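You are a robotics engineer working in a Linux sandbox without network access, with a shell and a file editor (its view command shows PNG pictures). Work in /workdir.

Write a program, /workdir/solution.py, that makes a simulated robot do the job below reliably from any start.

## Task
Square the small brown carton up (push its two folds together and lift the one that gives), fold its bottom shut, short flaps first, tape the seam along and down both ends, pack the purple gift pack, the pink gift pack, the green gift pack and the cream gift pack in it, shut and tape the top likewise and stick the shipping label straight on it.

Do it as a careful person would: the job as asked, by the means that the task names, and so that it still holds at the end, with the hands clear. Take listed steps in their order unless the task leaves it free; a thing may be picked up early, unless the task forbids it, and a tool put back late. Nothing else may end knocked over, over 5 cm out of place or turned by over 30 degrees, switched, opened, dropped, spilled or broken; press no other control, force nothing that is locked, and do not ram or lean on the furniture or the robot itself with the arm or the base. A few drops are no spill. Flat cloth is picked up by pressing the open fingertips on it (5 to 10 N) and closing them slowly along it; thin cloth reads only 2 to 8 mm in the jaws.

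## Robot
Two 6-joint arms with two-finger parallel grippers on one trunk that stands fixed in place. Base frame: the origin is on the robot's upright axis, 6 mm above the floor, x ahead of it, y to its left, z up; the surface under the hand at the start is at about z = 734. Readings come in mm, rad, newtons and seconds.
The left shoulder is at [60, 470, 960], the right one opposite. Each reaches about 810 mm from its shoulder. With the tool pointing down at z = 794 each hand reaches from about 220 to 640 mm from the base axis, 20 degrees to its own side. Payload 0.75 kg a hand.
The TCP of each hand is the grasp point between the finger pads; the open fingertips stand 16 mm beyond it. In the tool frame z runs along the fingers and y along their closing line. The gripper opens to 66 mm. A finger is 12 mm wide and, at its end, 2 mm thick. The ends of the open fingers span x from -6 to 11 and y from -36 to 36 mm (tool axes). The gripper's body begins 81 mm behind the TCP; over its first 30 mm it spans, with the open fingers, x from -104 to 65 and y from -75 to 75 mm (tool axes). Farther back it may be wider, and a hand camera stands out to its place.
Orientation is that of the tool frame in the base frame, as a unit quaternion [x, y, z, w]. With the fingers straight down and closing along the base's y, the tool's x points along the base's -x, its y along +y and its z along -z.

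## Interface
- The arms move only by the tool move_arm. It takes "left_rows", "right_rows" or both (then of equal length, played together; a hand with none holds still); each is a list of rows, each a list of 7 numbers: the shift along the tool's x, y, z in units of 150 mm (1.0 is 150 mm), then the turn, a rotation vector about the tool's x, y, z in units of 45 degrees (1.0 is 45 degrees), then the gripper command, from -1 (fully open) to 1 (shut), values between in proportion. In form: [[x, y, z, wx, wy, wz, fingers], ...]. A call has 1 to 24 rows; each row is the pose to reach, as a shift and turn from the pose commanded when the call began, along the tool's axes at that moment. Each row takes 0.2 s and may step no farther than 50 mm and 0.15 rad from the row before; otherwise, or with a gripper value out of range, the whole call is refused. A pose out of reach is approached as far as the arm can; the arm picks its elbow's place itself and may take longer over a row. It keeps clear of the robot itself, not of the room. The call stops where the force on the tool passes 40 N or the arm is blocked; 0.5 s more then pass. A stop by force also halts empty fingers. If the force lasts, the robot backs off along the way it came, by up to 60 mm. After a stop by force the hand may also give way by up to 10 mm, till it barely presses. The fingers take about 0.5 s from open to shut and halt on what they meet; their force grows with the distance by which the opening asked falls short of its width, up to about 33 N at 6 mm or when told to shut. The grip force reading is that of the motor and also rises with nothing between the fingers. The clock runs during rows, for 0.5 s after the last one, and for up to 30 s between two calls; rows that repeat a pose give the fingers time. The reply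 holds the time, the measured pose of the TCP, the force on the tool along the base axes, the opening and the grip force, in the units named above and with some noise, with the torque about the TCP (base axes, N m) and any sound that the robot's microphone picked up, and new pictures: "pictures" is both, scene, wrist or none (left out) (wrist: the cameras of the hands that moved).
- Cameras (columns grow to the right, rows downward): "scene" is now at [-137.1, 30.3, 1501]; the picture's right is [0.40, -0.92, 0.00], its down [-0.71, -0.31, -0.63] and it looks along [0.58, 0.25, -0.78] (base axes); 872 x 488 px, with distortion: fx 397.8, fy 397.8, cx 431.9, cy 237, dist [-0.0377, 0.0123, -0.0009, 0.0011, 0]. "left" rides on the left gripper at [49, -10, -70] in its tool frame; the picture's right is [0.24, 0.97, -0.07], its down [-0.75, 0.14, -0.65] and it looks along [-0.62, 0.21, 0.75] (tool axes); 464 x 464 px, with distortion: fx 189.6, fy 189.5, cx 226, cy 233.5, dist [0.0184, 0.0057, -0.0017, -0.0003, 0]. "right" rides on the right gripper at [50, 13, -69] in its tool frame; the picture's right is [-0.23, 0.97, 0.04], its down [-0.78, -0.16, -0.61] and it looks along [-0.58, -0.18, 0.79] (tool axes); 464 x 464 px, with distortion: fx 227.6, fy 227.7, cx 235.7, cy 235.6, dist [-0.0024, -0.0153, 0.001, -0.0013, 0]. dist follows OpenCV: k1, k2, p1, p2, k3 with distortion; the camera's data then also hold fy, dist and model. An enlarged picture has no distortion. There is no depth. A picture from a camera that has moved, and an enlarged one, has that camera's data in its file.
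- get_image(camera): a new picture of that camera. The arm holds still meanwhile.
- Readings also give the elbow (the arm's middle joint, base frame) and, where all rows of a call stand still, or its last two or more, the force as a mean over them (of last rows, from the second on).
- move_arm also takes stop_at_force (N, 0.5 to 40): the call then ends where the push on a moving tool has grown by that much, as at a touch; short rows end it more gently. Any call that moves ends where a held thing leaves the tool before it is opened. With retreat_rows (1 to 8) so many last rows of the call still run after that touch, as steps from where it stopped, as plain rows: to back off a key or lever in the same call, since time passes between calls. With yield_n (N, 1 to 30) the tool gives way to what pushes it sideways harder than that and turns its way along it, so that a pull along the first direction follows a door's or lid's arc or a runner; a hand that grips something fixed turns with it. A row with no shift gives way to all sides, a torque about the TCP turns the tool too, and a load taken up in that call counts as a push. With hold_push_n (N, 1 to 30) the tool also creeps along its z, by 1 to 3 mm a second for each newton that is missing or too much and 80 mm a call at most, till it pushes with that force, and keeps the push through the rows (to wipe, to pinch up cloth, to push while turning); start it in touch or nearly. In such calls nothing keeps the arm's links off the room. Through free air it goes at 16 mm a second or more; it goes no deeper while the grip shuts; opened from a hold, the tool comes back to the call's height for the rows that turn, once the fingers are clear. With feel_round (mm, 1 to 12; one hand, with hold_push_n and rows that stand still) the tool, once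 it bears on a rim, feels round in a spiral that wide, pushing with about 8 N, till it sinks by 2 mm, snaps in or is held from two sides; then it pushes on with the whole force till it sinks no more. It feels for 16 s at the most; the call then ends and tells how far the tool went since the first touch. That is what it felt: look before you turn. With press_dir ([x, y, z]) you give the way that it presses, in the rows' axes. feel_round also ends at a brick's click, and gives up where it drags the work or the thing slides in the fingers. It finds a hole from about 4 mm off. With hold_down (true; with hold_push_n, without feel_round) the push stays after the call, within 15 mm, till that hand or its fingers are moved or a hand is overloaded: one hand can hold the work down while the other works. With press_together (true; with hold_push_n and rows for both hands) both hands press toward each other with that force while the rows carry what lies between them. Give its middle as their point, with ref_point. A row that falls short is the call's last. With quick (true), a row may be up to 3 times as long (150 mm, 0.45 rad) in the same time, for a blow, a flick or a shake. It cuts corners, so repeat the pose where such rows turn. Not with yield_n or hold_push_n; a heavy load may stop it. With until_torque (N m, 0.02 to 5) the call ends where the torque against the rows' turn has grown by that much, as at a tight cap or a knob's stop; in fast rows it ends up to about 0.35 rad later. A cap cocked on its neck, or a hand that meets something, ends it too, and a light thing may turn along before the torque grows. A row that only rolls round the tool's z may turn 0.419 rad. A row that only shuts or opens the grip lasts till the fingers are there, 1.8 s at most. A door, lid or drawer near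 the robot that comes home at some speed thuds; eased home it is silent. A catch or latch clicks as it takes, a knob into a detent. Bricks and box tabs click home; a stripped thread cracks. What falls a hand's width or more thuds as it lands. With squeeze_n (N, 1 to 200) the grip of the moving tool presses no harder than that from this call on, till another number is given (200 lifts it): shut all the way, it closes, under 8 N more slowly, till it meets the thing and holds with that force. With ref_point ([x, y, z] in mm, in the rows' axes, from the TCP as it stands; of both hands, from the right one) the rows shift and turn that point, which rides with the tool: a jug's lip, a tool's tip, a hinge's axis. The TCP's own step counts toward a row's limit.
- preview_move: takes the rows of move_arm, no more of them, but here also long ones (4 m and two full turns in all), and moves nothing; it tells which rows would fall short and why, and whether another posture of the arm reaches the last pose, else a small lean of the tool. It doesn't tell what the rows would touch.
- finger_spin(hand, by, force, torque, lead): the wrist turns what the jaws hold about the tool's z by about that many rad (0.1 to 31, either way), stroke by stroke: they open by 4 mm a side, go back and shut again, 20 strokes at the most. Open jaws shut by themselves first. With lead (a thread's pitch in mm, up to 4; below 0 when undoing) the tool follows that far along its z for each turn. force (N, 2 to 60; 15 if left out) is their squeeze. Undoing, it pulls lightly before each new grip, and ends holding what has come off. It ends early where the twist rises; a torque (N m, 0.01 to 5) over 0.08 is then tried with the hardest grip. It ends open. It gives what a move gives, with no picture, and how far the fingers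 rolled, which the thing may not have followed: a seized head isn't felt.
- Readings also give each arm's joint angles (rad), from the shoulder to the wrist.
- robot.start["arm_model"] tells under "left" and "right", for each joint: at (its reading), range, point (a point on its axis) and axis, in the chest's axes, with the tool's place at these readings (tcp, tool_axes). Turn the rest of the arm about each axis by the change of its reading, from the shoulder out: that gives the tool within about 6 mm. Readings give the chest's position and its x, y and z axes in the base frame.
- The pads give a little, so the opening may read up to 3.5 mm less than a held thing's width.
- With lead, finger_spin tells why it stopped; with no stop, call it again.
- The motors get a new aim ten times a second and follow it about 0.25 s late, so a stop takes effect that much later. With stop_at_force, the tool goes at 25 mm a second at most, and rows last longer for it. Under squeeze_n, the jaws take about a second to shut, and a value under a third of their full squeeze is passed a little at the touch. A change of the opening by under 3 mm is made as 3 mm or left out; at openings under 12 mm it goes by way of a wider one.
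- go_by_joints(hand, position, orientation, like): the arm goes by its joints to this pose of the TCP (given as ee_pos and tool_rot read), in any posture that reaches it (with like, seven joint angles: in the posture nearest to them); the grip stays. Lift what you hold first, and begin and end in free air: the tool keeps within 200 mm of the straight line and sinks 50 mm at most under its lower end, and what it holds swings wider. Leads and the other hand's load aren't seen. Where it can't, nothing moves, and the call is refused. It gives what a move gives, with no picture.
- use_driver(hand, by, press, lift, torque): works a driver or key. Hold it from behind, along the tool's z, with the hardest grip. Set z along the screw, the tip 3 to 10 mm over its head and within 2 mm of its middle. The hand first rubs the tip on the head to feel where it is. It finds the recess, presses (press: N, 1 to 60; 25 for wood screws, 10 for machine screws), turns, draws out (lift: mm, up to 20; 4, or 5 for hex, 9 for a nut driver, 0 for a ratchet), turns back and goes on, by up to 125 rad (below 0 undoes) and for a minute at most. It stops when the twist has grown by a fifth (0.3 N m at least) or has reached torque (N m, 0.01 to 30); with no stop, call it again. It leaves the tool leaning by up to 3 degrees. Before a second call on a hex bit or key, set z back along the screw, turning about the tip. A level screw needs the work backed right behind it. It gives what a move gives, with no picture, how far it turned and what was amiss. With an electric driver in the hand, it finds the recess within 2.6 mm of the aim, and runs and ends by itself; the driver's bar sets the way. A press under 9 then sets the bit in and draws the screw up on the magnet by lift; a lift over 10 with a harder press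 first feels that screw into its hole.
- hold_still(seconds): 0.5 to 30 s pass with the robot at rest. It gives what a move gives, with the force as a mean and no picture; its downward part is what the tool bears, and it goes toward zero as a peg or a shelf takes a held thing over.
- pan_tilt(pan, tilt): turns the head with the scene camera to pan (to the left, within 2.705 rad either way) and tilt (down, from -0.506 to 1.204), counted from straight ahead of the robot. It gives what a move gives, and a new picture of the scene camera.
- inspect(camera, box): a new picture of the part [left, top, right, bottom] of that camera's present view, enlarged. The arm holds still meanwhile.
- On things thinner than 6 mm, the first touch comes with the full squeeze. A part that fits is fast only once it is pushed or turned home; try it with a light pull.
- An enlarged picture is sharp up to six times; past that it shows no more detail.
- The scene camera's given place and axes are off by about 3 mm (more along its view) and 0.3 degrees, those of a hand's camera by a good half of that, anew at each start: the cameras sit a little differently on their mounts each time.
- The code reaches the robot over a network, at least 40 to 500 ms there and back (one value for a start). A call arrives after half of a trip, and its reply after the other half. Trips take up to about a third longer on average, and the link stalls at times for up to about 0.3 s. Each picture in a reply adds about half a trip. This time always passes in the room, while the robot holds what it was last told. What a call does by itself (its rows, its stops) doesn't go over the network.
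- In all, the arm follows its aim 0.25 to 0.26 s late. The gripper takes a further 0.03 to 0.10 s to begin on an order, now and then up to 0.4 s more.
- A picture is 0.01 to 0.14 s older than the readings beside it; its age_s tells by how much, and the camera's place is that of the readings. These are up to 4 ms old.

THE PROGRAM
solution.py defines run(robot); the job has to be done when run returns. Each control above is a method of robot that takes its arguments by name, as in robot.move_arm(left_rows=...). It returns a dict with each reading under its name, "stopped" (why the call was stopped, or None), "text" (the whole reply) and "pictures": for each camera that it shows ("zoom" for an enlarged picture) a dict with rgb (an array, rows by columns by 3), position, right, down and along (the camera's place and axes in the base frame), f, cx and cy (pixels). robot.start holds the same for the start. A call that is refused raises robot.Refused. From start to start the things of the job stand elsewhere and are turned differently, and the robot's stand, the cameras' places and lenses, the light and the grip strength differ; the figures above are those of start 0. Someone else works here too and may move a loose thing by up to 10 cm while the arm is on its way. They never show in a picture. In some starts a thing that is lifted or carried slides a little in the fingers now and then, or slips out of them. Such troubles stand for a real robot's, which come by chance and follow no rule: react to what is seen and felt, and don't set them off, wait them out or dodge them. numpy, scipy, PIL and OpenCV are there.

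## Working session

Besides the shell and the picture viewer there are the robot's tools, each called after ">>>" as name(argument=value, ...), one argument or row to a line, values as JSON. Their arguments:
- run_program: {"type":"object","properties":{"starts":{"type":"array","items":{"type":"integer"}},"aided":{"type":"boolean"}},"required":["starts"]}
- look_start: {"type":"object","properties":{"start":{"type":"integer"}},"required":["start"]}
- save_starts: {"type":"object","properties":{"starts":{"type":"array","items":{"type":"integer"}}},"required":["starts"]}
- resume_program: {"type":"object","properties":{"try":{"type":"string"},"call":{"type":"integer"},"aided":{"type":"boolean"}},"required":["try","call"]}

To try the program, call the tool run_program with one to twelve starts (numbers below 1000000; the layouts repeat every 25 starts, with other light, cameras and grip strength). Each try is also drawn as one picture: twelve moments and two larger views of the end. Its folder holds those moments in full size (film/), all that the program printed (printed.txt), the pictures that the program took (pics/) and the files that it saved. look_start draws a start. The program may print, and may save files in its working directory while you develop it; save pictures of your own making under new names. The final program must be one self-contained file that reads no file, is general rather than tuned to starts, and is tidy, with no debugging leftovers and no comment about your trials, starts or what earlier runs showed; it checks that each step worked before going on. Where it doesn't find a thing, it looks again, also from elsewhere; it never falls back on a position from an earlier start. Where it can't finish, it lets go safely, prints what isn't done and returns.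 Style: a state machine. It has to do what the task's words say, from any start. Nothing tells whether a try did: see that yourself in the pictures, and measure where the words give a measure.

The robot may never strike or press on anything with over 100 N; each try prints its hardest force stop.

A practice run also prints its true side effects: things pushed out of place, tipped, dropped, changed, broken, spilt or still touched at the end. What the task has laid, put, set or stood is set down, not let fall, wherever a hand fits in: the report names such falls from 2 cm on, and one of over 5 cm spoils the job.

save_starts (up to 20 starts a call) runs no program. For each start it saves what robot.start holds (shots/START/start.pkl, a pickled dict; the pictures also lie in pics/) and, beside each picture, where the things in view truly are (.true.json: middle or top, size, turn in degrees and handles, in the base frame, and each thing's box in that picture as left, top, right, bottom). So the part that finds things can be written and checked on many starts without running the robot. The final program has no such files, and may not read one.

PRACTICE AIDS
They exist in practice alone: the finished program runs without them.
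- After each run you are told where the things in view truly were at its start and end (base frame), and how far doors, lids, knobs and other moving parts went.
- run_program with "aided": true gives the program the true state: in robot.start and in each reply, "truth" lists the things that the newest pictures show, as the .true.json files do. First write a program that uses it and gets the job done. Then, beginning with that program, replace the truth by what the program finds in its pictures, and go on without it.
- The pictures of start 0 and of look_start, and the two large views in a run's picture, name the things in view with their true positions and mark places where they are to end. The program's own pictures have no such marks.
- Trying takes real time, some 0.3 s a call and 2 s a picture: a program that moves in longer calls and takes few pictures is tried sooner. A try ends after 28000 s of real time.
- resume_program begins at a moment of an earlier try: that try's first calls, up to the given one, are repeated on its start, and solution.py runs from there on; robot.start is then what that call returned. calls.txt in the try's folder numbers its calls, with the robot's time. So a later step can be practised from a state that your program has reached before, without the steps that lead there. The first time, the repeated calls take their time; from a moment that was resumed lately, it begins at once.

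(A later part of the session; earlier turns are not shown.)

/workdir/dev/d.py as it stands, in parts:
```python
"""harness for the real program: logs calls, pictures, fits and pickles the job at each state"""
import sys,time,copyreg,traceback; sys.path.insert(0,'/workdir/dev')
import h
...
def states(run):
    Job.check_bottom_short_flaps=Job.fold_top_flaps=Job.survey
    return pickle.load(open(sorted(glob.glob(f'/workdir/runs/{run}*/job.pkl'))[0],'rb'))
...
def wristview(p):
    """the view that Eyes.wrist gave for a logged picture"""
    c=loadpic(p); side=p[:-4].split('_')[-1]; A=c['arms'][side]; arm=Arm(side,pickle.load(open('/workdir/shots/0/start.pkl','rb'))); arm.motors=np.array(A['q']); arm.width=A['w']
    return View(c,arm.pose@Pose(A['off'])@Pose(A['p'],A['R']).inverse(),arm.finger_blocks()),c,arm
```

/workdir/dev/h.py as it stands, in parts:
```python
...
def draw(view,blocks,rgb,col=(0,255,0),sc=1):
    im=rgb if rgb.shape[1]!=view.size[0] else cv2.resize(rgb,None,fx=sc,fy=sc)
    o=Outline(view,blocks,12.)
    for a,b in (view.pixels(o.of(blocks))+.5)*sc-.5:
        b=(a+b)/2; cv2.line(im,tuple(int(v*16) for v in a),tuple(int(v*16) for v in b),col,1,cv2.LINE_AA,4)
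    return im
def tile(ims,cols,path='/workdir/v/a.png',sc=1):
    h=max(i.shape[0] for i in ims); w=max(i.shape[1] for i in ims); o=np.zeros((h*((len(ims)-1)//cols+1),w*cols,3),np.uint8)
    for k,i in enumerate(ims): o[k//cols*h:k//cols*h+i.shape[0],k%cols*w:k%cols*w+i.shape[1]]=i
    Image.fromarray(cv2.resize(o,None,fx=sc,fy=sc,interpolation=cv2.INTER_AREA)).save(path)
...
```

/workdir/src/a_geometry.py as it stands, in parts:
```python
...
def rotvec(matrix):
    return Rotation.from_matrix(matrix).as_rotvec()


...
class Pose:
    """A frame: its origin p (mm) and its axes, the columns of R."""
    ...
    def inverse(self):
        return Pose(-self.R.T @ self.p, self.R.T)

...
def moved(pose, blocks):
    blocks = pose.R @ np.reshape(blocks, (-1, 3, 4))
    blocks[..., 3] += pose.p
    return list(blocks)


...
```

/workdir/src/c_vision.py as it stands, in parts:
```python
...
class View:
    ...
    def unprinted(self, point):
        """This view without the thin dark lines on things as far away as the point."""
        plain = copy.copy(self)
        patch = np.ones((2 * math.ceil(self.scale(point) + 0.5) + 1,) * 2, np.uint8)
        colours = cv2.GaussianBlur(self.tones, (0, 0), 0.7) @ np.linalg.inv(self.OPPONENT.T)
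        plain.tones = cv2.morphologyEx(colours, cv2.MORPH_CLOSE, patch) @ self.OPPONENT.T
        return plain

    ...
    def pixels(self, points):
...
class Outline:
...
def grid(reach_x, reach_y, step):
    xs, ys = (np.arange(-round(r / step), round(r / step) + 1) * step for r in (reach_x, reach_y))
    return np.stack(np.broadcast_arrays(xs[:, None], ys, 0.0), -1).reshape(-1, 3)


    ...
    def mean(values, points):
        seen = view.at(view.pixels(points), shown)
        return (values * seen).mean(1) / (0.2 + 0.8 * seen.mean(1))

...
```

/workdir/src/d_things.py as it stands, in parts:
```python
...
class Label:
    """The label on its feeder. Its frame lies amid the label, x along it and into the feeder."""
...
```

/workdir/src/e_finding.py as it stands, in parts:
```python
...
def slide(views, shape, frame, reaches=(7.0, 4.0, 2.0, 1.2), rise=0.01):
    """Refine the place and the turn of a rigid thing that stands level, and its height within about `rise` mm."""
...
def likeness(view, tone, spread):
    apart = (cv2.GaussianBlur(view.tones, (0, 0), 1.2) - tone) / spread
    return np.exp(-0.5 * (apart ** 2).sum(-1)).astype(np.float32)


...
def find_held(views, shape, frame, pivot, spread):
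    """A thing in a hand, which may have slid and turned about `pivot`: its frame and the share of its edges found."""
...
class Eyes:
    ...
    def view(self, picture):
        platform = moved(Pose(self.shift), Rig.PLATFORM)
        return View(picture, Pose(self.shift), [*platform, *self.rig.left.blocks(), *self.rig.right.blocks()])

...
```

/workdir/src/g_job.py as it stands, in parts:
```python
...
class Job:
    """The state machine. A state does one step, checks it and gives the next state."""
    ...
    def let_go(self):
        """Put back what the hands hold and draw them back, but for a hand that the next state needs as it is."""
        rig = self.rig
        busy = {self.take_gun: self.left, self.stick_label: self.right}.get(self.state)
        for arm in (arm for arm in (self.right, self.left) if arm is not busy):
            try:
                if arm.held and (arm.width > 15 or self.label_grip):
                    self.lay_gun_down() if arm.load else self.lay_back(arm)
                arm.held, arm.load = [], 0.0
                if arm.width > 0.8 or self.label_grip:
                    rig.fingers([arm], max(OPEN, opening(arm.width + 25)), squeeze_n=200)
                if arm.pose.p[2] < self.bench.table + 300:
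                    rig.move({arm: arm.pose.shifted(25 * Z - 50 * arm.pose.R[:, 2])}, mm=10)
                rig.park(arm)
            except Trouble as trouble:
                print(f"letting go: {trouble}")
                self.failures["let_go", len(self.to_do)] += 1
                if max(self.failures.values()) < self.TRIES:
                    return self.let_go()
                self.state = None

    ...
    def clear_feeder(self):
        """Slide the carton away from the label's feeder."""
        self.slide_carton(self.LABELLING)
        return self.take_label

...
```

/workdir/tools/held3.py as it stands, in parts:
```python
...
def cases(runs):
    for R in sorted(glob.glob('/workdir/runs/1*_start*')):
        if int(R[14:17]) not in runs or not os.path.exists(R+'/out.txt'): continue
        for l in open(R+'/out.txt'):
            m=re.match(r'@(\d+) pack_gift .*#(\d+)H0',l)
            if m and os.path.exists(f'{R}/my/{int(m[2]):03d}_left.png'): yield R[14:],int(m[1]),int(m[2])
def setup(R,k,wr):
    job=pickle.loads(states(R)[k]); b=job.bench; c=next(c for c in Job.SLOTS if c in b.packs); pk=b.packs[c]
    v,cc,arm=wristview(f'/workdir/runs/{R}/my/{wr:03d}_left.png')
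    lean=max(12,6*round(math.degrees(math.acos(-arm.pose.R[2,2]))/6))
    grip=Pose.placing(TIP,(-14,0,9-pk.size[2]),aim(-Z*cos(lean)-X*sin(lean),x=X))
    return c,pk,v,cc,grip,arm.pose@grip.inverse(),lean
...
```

View /workdir/v/a.png

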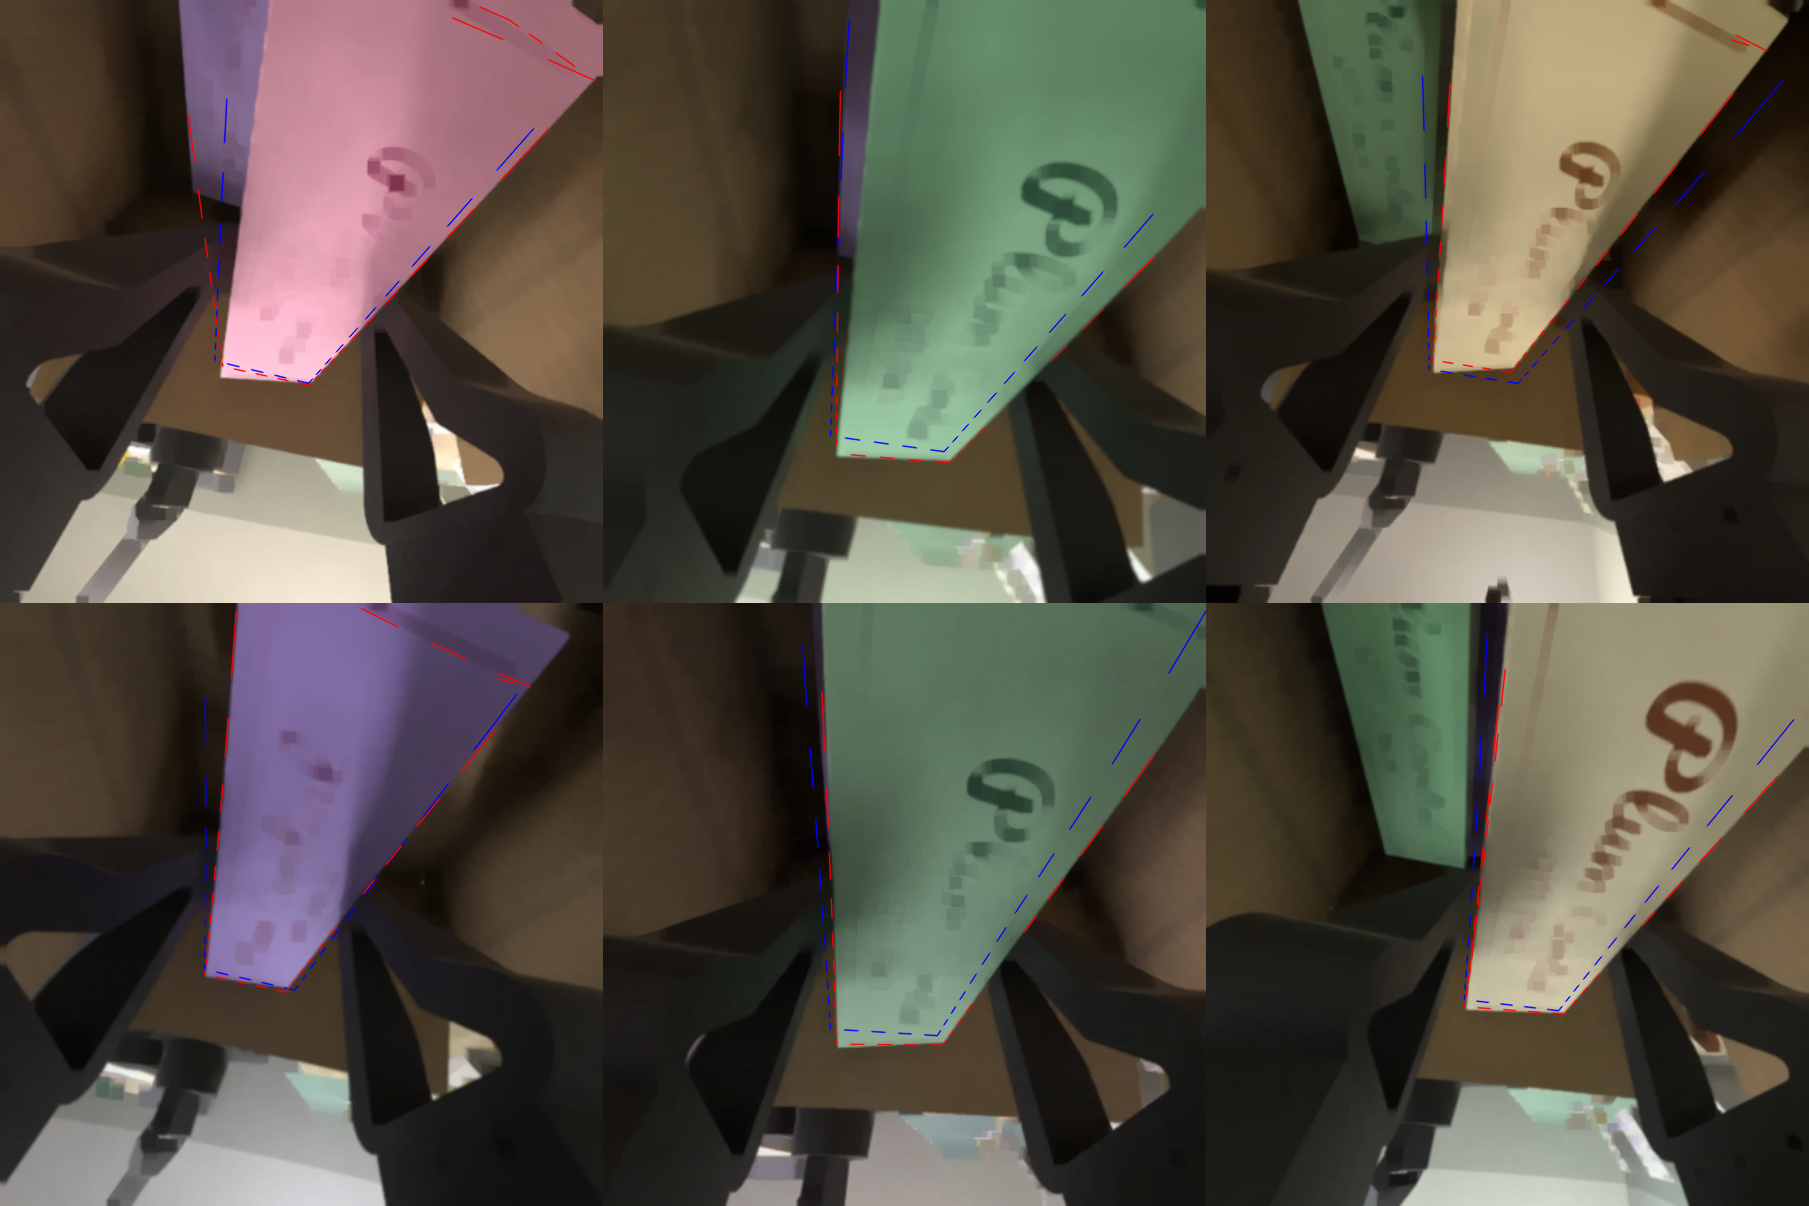

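```bash
cd /workdir && cat > tools/held6.py <<'E'
from held4 import *
def silhouette(view,points):
    tone=np.median(view.at(view.pixels(points)),axis=0)
    alike=(likeness(view,tone,(0.45,0.16,0.14))>0.5).astype(np.uint8)
    alike=cv2.morphologyEx(alike,cv2.MORPH_OPEN,np.ones((9,9),np.uint8))
    cs=cv2.findContours(alike,cv2.RETR_EXTERNAL,cv2.CHAIN_APPROX_SIMPLE)[0]
    px=view.pixels(points)
    c=max(cs,key=lambda c:sum(cv2.pointPolygonTest(c,tuple(p),False) for p in px))
    plain=copy.copy(view); plain.tones=cv2.drawContours(np.zeros_like(view.tones),[c],0,(1,0,0),-1)
    return plain
def get(a):
    c,pk,v,cc,grip,ex,lean=setup(*a); u=silhouette(v.unprinted(ex@(50,0,0)),ex@(grid(24,12,6)-20*X))
    f=lambda r:(round(float(r[1]),2),*np.round((ex.inverse()@r[0]).p).astype(int).tolist(),*np.round(np.degrees(rotvec((ex.inverse()@r[0]).R))).astype(int).tolist())
    R=[find_held([u],pk.shape,ex@Pose(x*X),grip.p-x*X,(6,1,4,2,10,2)) for x in range(-48,49,24)]
    r=max(R,key=lambda r:r[1]-.003*abs(f(r)[1]))
    return c,pk,v,cc,ex,u,r,f(r),f(R[2])
def one(a):
    g=get(a); return a,g[0],g[-2],g[-1]
def show(L,cols=4,sc=1):
    ims=[]
    for a in L:
        c,pk,v,cc,ex,u,r,*_=get(a); rgb=cc['rgb'].copy(); m=u.tones[...,0].astype(np.uint8); rgb[cv2.dilate(m,None)!=m]=(255,255,0)
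        ims.append(draw(v,moved(r[0],pk.shape),rgb,(255,0,0),1))
    tile(ims,cols,sc=sc)
if __name__=='__main__':
    with Pool(2) as p: A=p.map(one,list(cases((135,136,142,143,145))))
    bs=[a[2] for a in A]; print(np.mean(bs,0),np.std(bs,0),np.percentile([100*b[0] for b in bs],[0,5,50])); L=[]
    for a,b in zip(A,bs):
        if abs(b[1])>11 or b[0]<.68 or abs(b[5])>4: print('  ',*a[0],a[1],b,'mid',a[3]); L.append(a[0])
    show(L[:16])
E
cd tools && OMP_NUM_THREADS=1 python3 held6.py
```

```text
[ 0.7 -2.5 -1.  -2.1  0.7  1.6 -0.1] [0.1 6.6 1.  3.5 0.8 2.9 0.8] [53. 62. 76.]
   135_start78 331 348 pink (0.7, -15, -3, -3, 1, 0, -1) mid (0.7, -15, -3, -3, 1, 0, -1)
   135_start78 357 370 green (0.64, -11, -2, -2, 1, 0, 0) mid (0.64, -11, -2, -2, 1, 0, 0)
   135_start80 304 317 pink (0.71, 16, 1, -12, 0, 14, 3) mid (0.68, -6, 0, -5, 0, 0, 0)
   135_start80 325 338 green (0.69, -14, -2, -8, 2, 0, -2) mid (0.69, -14, -2, -8, 2, 0, -2)
   135_start80 346 361 cream (0.59, -18, -1, -12, 2, 0, -1) mid (0.59, -18, -1, -12, 2, 0, -1)
   135_start84 287 306 purple (0.67, -8, -2, -6, 1, 1, -2) mid (0.67, -8, -2, -6, 1, 1, -2)
   135_start84 335 348 green (0.61, -8, -1, -5, 0, 1, -1) mid (0.61, -8, -1, -5, 0, 1, -1)
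   135_start85 333 347 pink (0.66, -1, -2, 2, 1, 0, 0) mid (0.62, -14, -2, 1, -1, -1, 0)
   135_start86 466 480 green (0.65, -2, -2, -1, 1, 1, -1) mid (0.6, -16, -2, -2, -1, 0, -1)
   135_start87 300 313 pink (0.64, 0, -2, 1, 1, 1, -1) mid (0.63, -15, -2, 1, -1, 0, 0)
   136_start90 331 345 green (0.66, 1, -3, 1, 2, 2, -1) mid (0.47, -16, -2, 0, 0, -1, -1)
   136_start91 302 316 pink (0.73, -18, -2, 3, 0, 2, 0) mid (0.69, -9, -3, 3, 1, 2, 0)
   136_start92 381 394 green (0.62, 5, -3, -1, 3, 6, 0) mid (0.62, 5, -3, -1, 3, 6, 0)
   136_start93 278 291 purple (0.82, -12, -2, -4, 2, 1, -2) mid (0.76, -12, -2, -4, 2, 1, -2)
   136_start96 327 341 pink (0.8, 1, -1, -6, 0, 6, 0) mid (0.8, 1, -1, -6, 0, 6, 0)
   136_start97 278 291 purple (0.62, -11, -3, -3, 2, 1, 0) mid (0.62, -11, -3, -3, 2, 1, 0)
   136_start97 299 312 pink (0.66, 4, 0, -3, 0, 3, 1) mid (0.62, -3, 0, -1, 0, -1, 0)
   136_start97 321 334 green (0.6, -10, -1, -3, 0, -1, 0) mid (0.6, -10, -1, -3, 0, -1, 0)
   136_start97 342 355 cream (0.62, -5, 0, -2, 0, 0, 0) mid (0.62, -5, 0, -2, 0, 0, 0)
   142_start107 296 315 purple (0.65, 3, 2, -12, 0, 11, 3) mid (0.63, -11, -1, 0, 0, -4, 0)
   142_start107 323 336 pink (0.66, 7, 0, -11, 2, 15, 2) mid (0.46, -15, -1, -4, 1, 3, 0)
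   142_start107 343 357 green (0.66, 0, 0, -11, 1, 13, 2) mid (0.66, 0, 0, -11, 1, 13, 2)
   142_start107 365 378 cream (0.7, 9, 2, -14, 0, 16, 3) mid (0.56, -13, -1, -1, 0, -2, -1)
   142_start108 345 358 green (0.69, 6, -1, -4, 1, 9, 2) mid (0.6, -11, -2, 1, 0, 0, 0)
   142_start110 279 300 purple (0.7, -12, -3, 2, 2, 0, -1) mid (0.7, -12, -3, 2, 2, 0, -1)
   143_start112 299 312 pink (0.62, 4, -1, 3, 0, 2, 0) mid (0.63, -16, -2, 2, -2, 0, 0)
   143_start116 342 355 pink (0.74, -13, -3, 3, 2, 1, 0) mid (0.74, -13, -3, 3, 2, 1, 0)
   143_start118 287 306 purple (0.69, -14, -1, -6, 1, 0, -2) mid (0.69, -14, -1, -6, 1, 0, -2)
   143_start118 314 327 pink (0.62, -7, -1, -7, 0, 1, 0) mid (0.62, -7, -1, -7, 0, 1, 0)
   143_start118 336 349 green (0.62, -2, -1, -7, 0, 2, 0) mid (0.62, -5, -1, -7, 0, 1, 0)
   143_start118 356 369 cream (0.62, -8, 0, -5, 0, 1, 0) mid (0.62, -8, 0, -5, 0, 1, 0)
   143_start120 358 371 green (0.72, 7, 0, -8, 1, 9, 2) mid (0.71, -5, -1, -8, 1, 5, 0)
   143_start120 379 393 cream (0.72, -5, -1, -6, 2, 5, 1) mid (0.72, -5, -1, -6, 2, 5, 1)
   145_start1014 317 330 pink (0.77, -57, 0, 6, -1, 7, 1) mid (0.58, -15, 0, 0, 0, 10, 0)
   145_start1015 296 309 purple (0.72, 3, 0, -1, 0, 5, 1) mid (0.72, 3, 0, -1, 0, 5, 1)
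   145_start1015 325 342 pink (0.65, 6, 1, -5, 0, 9, 1) mid (0.62, 2, 1, -6, 0, 8, 1)
   145_start1015 349 363 green (0.61, 6, -3, -12, 3, 15, -1) mid (0.53, -4, -2, -9, 2, 10, 0)
   145_start1015 369 382 cream (0.6, 2, 0, -6, 1, 4, 0) mid (0.53, -16, 0, -4, 0, -2, -1)
   145_start1017 363 376 pink (0.81, 3, -1, -7, 1, 6, 0) mid (0.81, 3, -1, -7, 1, 6, 0)
   145_start1017 384 397 green (0.53, 7, -2, 4, 1, 2, -2) mid (0.53, -17, -3, 2, 0, -1, 0)
   145_start1018 278 291 purple (0.66, -11, -2, -5, 1, 0, 0) mid (0.66, -11, -2, -5, 1, 0, 0)
```

View /workdir/v/a.png

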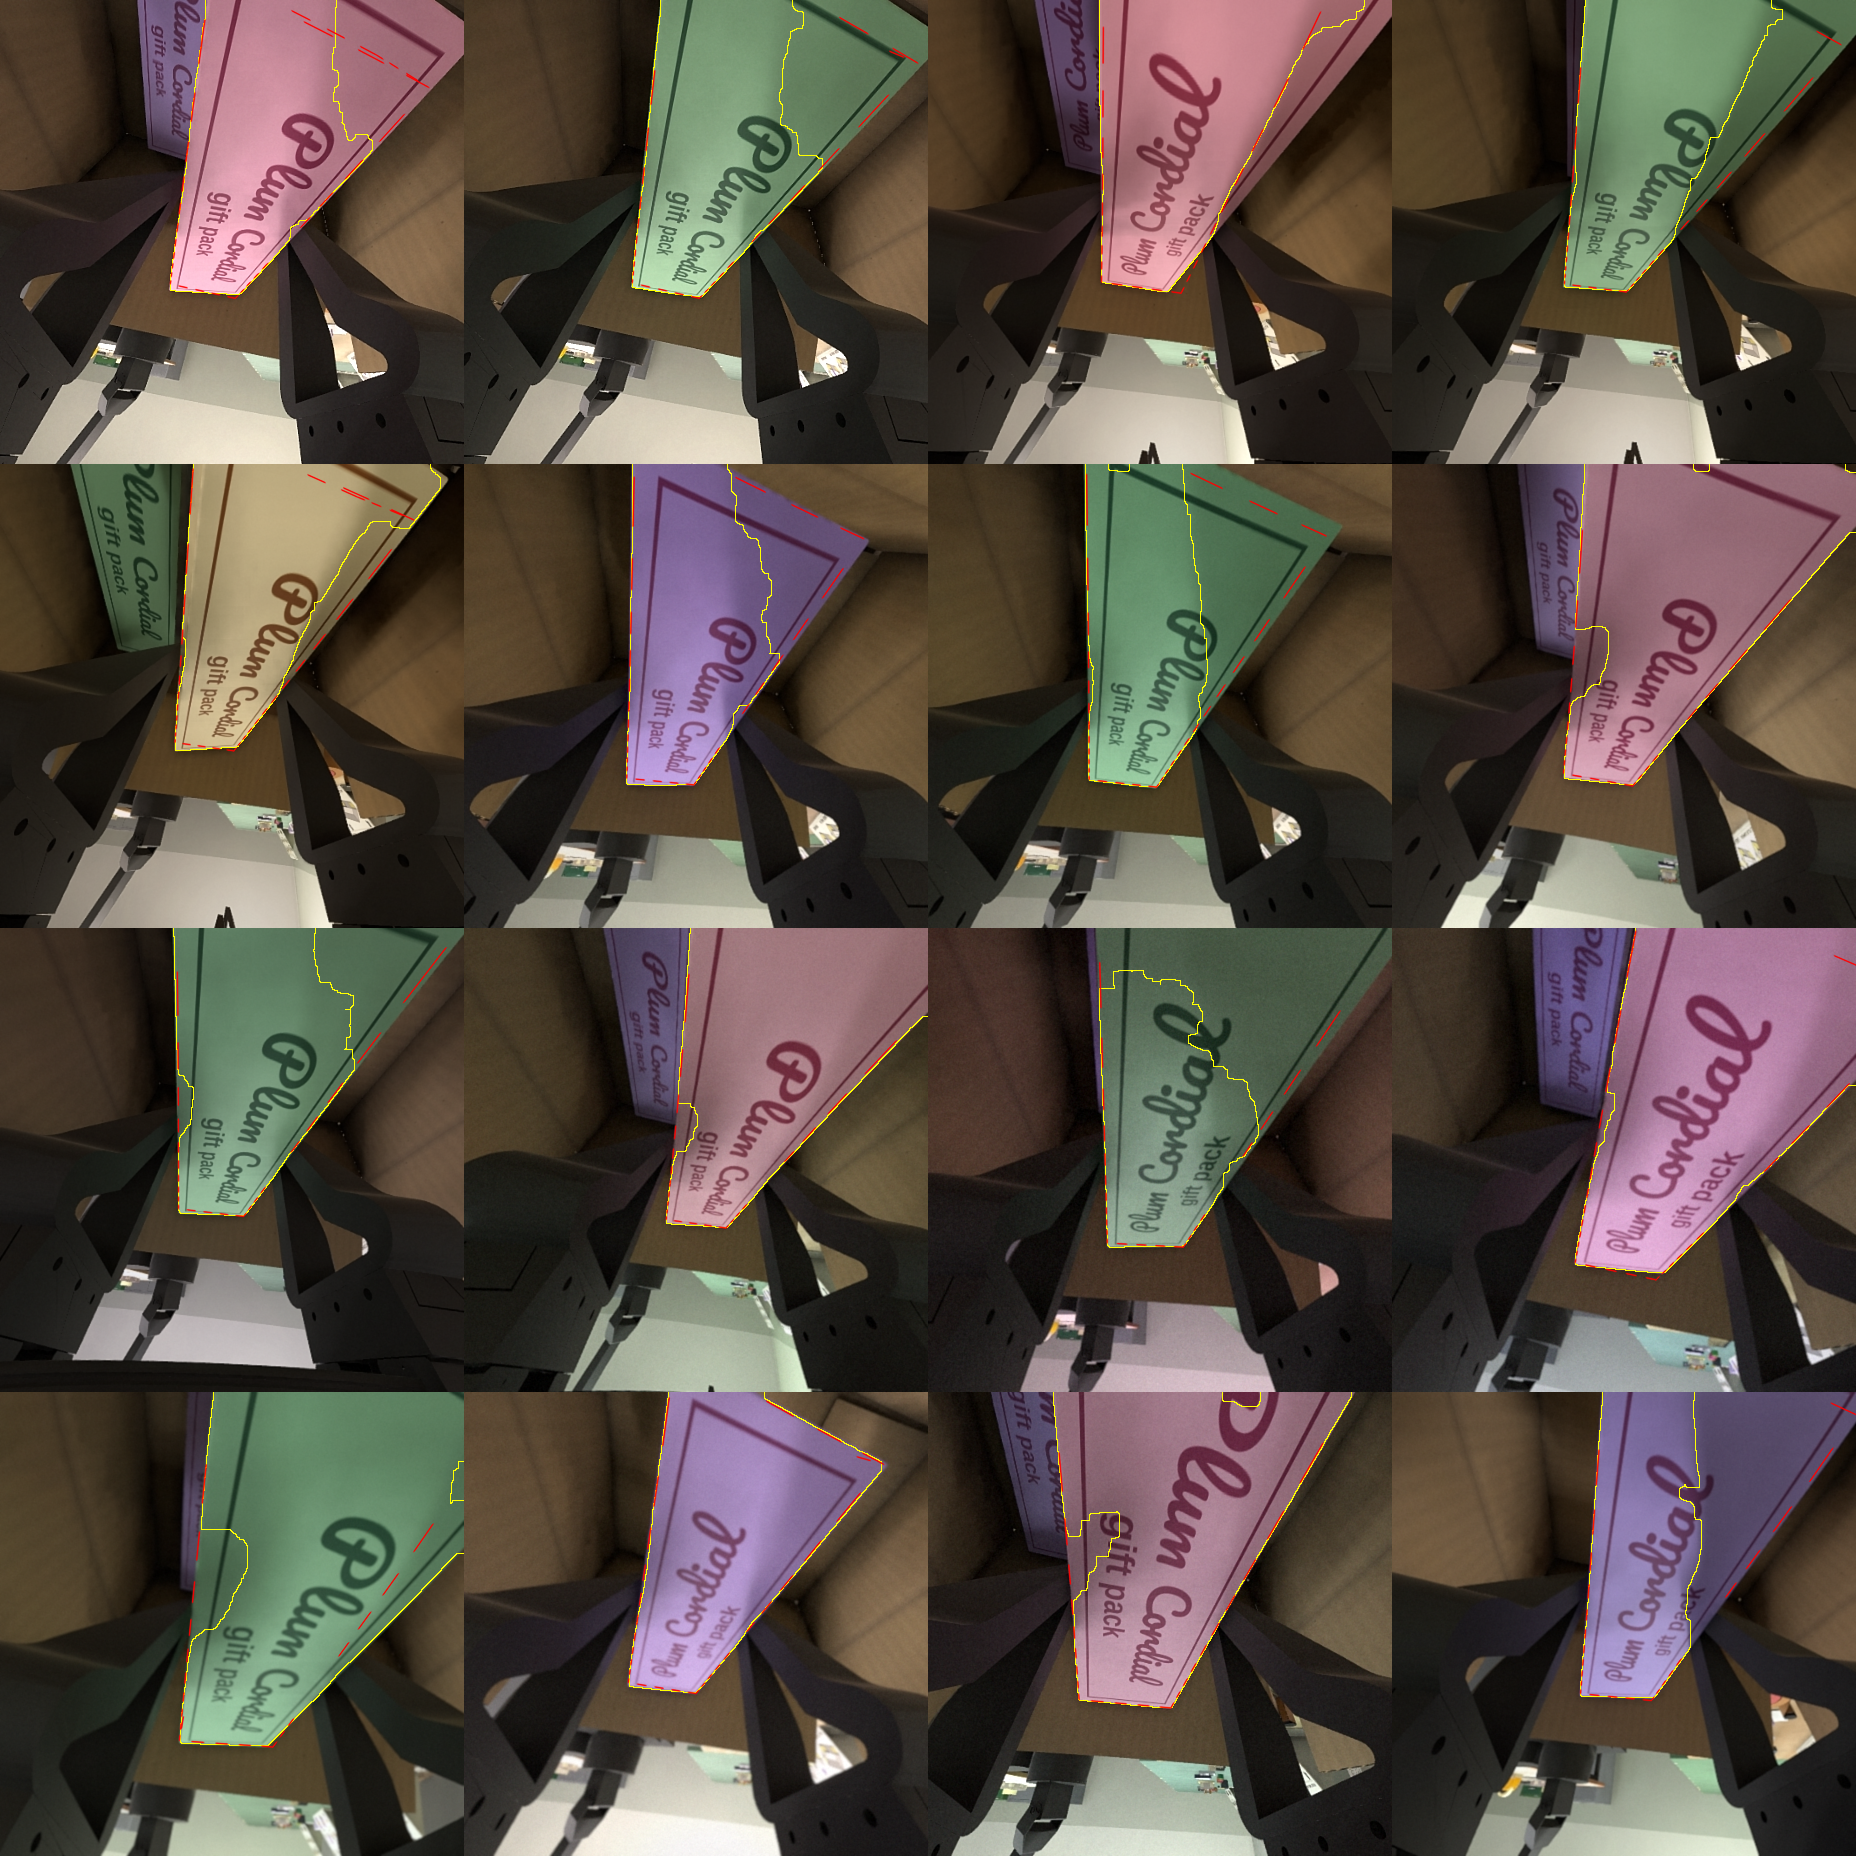

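```bash
cd /workdir && cat > tools/held7.py <<'E'
from held4 import *
def one(a):
    c,pk,v,cc,grip,ex,lean=setup(*a); out=[]
    f=lambda r:(round(float(r[1]),2),*np.round((ex.inverse()@r[0]).p).astype(int).tolist(),round(math.degrees(rotvec((ex.inverse()@r[0]).R)[1])))
    for near,xs,spreads in ((0,range(-60,61,12),(3,6)),(60,range(-60,61,12),(3,6)),(60,range(-60,61,6),(3,)),(60,range(-60,61,6),(4,))):
        u=v.unprinted(ex@(near,0,0))
        R=[find_held([u],pk.shape,ex@Pose(x*X),grip.p-x*X,(s,1,4,2,10,2)) for x in xs for s in spreads]
        r=max(R,key=lambda r:r[1]-.003*(vec(*r[0].gap(ex))@(1,100))); out.append(f(r))
    return a,c,out
if __name__=='__main__':
    with Pool(2) as p: A=p.map(one,list(cases((135,136,142,143,145))))
    for i in range(4):
        bs=[a[2][i] for a in A]; print('variant',i,np.mean(bs,0),np.std(bs,0),np.percentile([100*b[0] for b in bs],[0,5,50]))
        for a,b in zip(A,bs):
            if abs(b[1])>11 or b[0]<.62 or abs(b[4])>4: print('  ',*a[0],a[1],b)
E
cd tools && OMP_NUM_THREADS=1 python3 held7.py
```

```text
variant 0 [ 0.8 -3.5 -0.9 -0.6  0.4] [0.  4.9 0.9 2.9 1.2] [61. 73. 80.]
   135_start80 325 338 green (0.82, -12, -1, -6, 0)
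   135_start84 287 306 purple (0.82, -13, -2, -5, 1)
   136_start91 302 316 pink (0.73, -14, -2, 4, 2)
   136_start92 381 394 green (0.61, -4, -2, 5, -1)
   136_start93 278 291 purple (0.82, -12, -2, -3, 0)
   136_start96 327 341 pink (0.79, 1, -1, -5, 6)
   136_start97 278 291 purple (0.75, -12, -2, -1, 1)
   136_start99 385 398 pink (0.81, -12, -2, 0, 1)
   143_start118 287 306 purple (0.81, -14, -1, -4, 0)
   145_start1014 317 330 pink (0.85, -45, 0, 6, 9)
   145_start1017 363 376 pink (0.81, 1, -1, -7, 5)
variant 1 [ 0.8 -2.8 -0.9 -0.6  0.6] [0.  4.6 0.9 2.9 1.3] [69. 72. 80.]
   135_start80 325 338 green (0.82, -13, -2, -6, 0)
   136_start91 302 316 pink (0.73, -14, -2, 4, 2)
   136_start92 381 394 green (0.69, 5, -3, -2, 7)
   136_start93 278 291 purple (0.82, -12, -2, -3, 0)
   136_start96 327 341 pink (0.79, 0, -1, -5, 6)
   145_start1014 317 330 pink (0.84, -45, 0, 6, 9)
   145_start1017 363 376 pink (0.81, 1, -1, -7, 5)
variant 2 [ 0.8 -3.  -0.9 -0.6  0.5] [0.  4.8 0.9 2.9 1.2] [68.  71.1 80. ]
   135_start80 346 361 cream (0.71, -12, -1, -11, -1)
   136_start93 278 291 purple (0.82, -12, -2, -3, 0)
   136_start95 341 354 pink (0.79, 3, 0, -5, 5)
   136_start96 327 341 pink (0.79, 1, -1, -5, 6)
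   136_start97 278 291 purple (0.75, -12, -2, -1, 1)
   143_start116 342 355 pink (0.8, -12, -3, 4, 1)
   145_start1014 317 330 pink (0.84, -45, 0, 6, 9)
   145_start1017 363 376 pink (0.81, 0, -1, -7, 5)
variant 3 [ 0.8 -2.8 -0.9 -0.6  0.5] [0.  4.8 0.9 2.9 1.2] [68. 73. 80.]
   136_start91 302 316 pink (0.73, -14, -2, 4, 2)
   136_start93 278 291 purple (0.82, -12, -2, -3, 0)
   136_start94 280 293 purple (0.73, 12, 1, -4, 1)
   136_start95 341 354 pink (0.79, 2, 0, -5, 5)
   136_start96 327 341 pink (0.79, 1, -1, -5, 6)
   143_start116 342 355 pink (0.74, -14, -3, 3, 1)
   143_start119 277 290 purple (0.74, 14, 1, -5, 1)
   145_start1014 317 330 pink (0.84, -45, 0, 6, 9)
   145_start1017 363 376 pink (0.81, 0, -1, -7, 5)
```

```bash
cd /workdir && cat > tools/still3.py <<'E'
import sys; sys.path.insert(0,'/workdir/dev')
from d import *
from multiprocessing import Pool
cv2.setNumThreads(1)
def cases(runs):
    for R in sorted(glob.glob('/workdir/runs/1*_start*')):
        if int(R[14:17]) not in runs or not os.path.exists(R+'/out.txt'): continue
        for l in open(R+'/out.txt'):
            m=re.match(r'@(\d+) (pack_gift|take_gun|take_label) .*?#(\d+)S(0\.\d+/[^ \n]*)',l)
            if m:
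                P=glob.glob(f'{R}/my/{int(m[3]):03d}_*t.png')
                if P: yield R[14:],int(m[1]),m[2],P[0],m[4]
def one(a):
    R,k,name,P,was=a; b=pickle.loads(states(R)[k]).bench
    if name=='pack_gift': c=next(c for c in Job.SLOTS if c in b.packs); fr,sh,rises=b.packs[c].top,b.packs[c].shape,(.01,2)
    elif name=='take_gun': fr,sh,rises=b.gun,Gun.SHAPE,(.01,)
    else: fr,sh,rises=b.label,[*Label.EDGE,Label.FEEDER],(3,)
    v=wristview(P)[0].unprinted(fr.p); out=[]
    for rise in rises:
        T=[(*slide([v],sh,fr@Pose(by),(14,10,7,4,2,2),rise),by.any()) for by in grid(100,20,20)]
        mid=[t for t in T if not t[2]][0]; far=max([t for t in T if t[0].gap(fr)[0]>25],key=lambda t:t[1])
        again=slide([v],sh,mid[0],(14,10,7,4,2,2),rise)
        out.append((round(float(mid[1]),2),(fr.inverse()@mid[0]).p.round().astype(int).tolist(),round(float(far[1]),2),(fr.inverse()@far[0]).p.round().astype(int).tolist(),round(again[0].gap(mid[0])[0])))
    return R,P[-13:-4],name,was,out
if __name__=='__main__':
    with Pool(2) as p: A=p.map(one,list(cases((135,136,142,143,145))))
    pickle.dump(A,open('/tmp/still3.pkl','wb'))
    for n in('pack_gift','take_gun','take_label'):
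        a=[x for x in A if x[2]==n]
        for i in range(len(a[0][4])):
            o=[x[4][i] for x in a]; print(n,len(a),'share',np.percentile([100*x[0] for x in o],[5,10,50]),'shift',np.percentile([np.linalg.norm(x[1]) for x in o],[50,90,95]),'again',np.percentile([x[4] for x in o],[50,90,100]),'sd',np.std([x[1] for x in o],0))
        for x in a:
            if any(o[2]-o[0]>.05 for o in x[4]): print('  ',x[0],x[1],x[3],*[str(o[:4]).replace(' ','') for o in x[4]])
E
cd tools && OMP_NUM_THREADS=1 python3 still3.py
```

```text
multiprocessing.pool.RemoteTraceback: 
"""
Traceback (most recent call last):
  File "/workdir/tools/still3.py", line 18, in one
    v=wristview(P)[0].unprinted(fr.p); out=[]
                                ^^^^
AttributeError: 'NoneType' object has no attribute 'p'
"""

The above exception was the direct cause of the following exception:

Traceback (most recent call last):
  File "/workdir/tools/still3.py", line 26, in <module>
    with Pool(2) as p: A=p.map(one,list(cases((135,136,142,143,145))))
                         ~~~~~^^^^^^^^^^^^^^^^^^^^^^^^^^^^^^^^^^^^^^^^
AttributeError: 'NoneType' object has no attribute 'p'
```

```bash
cd /workdir/tools && sed -i "s/    v=wristview(P)\[0\].unprinted(fr.p); out=\[\]/    if fr is None: return R,P,'',was,[]\n&/" still3.py && OMP_NUM_THREADS=1 python3 still3.py
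```

```text
pack_gift 202 share [26.2 45.  79. ] shift [ 5.  12.2 14.3] again [ 0.  0. 25.] sd [6.6 3.3 0. ]
pack_gift 202 share [30.2 54.3 79. ] shift [ 4.6 10.6 12.2] again [ 0.  2. 25.] sd [5.1 3.4 1.9]
   135_start67 /337_left 0.52/0.67 (0.51,[9,-12,0],0.67,[-51,37,0]) (0.51,[10,-12,1],0.54,[-53,-11,2])
   135_start67 /351_left 0.56/0.79[-1,1,0] (0.14,[-6,-11,0],0.36,[-43,17,0]) (0.15,[-5,-11,0],0.36,[-42,17,1])
   135_start67 /409_left 0.46/0.78[1,1,0] (0.26,[2,2,0],0.61,[44,14,0]) (0.33,[1,9,0],0.61,[44,14,0])
   135_start78 /285_left 0.35/0.80 (0.43,[-9,11,0],0.8,[79,10,0]) (0.44,[-8,12,-1],0.8,[79,10,0])
   135_start78 /301_left 0.51/0.80[-4,5,0] (0.47,[7,9,0],0.8,[80,9,0]) (0.46,[7,10,0],0.8,[81,9,-1])
   136_start89 /366_left 0.74/0.74 (0.44,[0,-8,0],0.74,[-54,-8,0]) (0.44,[0,-8,0],0.74,[-54,-8,0])
   136_start89 /380_left 0.57/0.80[-2,0,0] (0.5,[-10,-8,0],0.8,[-66,-8,0]) (0.5,[-10,-9,0],0.8,[-66,-8,0])
   136_start98 /325_left 0.15/0.62 (0.2,[-7,3,0],0.62,[90,19,0]) (0.21,[-7,3,0],0.62,[90,18,-1])
   136_start98 /337_left 0.36/0.81[1,-1,0] (0.14,[8,4,0],0.81,[91,18,0]) (0.18,[8,4,-1],0.81,[91,18,-1])
   136_start99 /370_left 0.56/0.77[-8,1,0] (0.03,[0,0,0],0.44,[-61,31,0]) (0.03,[0,0,0],0.44,[-61,31,0])
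   142_start107 /308_left 0.61/0.80[0,1,0] (0.31,[-2,2,0],0.37,[44,-2,0]) (0.37,[-2,2,0],0.4,[34,-3,-1])
   142_start108 /372_left 0.07/0.74 (0.18,[-7,1,0],0.74,[33,22,0]) (0.17,[-7,1,0],0.74,[32,22,-1])
   142_start108 /382_left 0.41/0.80[4,1,0] (0.22,[-12,-12,0],0.43,[58,20,0]) (0.22,[-12,-12,0],0.46,[57,20,-1])
   143_start113 /350_left 0.49/0.76[-6,1,0] (0.53,[5,-1,0],0.76,[-39,1,0]) (0.54,[6,-1,-3],0.76,[-36,1,-3])
   143_start115 /301_left 0.57/0.79[1,3,0] (0.61,[5,7,0],0.64,[-53,8,0]) (0.57,[5,7,1],0.64,[-54,8,1])
   143_start115 /343_left 0.32/0.47 (0.38,[-10,0,0],0.48,[-9,-23,0]) (0.38,[-9,0,0],0.45,[-46,-23,-1])
   143_start115 /355_left 0.57/0.79[6,0,0] (0.3,[-3,1,0],0.45,[-59,17,0]) (0.3,[-2,1,-1],0.41,[-28,17,0])
   143_start116 /370_left 0.61/0.71[-10,1,0] (0.57,[2,2,0],0.75,[-26,3,0]) (0.71,[2,3,-4],0.71,[-56,4,-4])
   143_start118 /283_left 0.25/0.28 (0.21,[-2,1,0],0.28,[-56,2,0]) (0.21,[-2,1,0],0.28,[-56,2,0])
   143_start118 /299_left 0.30/0.56[-16,-4,0] (0.05,[-2,1,0],0.38,[-105,-13,0]) (0.05,[-2,1,0],0.38,[-105,-13,0])
   145_start1013 /288_left 0.35/0.65 (0.2,[8,-6,0],0.65,[-55,19,0]) (0.2,[8,-6,0],0.78,[-53,21,-3])
   145_start1013 /304_left 0.43/0.80[4,0,0] (0.22,[-4,0,0],0.8,[-56,20,0]) (0.24,[-5,-1,1],0.8,[-55,20,-1])
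   145_start1015 /321_left 0.43/0.83 (0.54,[0,-5,0],0.83,[51,-5,0]) (0.54,[0,-5,0],0.83,[51,-5,1])
   145_start1015 /335_left 0.56/0.79[-1,1,0] (0.62,[12,-5,0],0.79,[50,-5,0]) (0.62,[13,-5,0],0.79,[50,-5,0])
take_gun 102 share [78.  80.1 88.5] shift [3.  6.4 7.8] again [0. 0. 0.] sd [2.8 3.1 0. ]
take_label 46 share [59.8 63.  70. ] shift [5.4 7.9 8.5] again [0. 0. 5.] sd [2.7 2.4 2.7]
   135_start67 540_right 0.32/0.69[4,-3,2] (0.58,[4,-3,2],0.7,[-98,-19,-1])
   136_start91 485_right 0.54/0.76[1,-3,-2] (0.68,[1,-3,-2],0.75,[-97,-18,-8])
```

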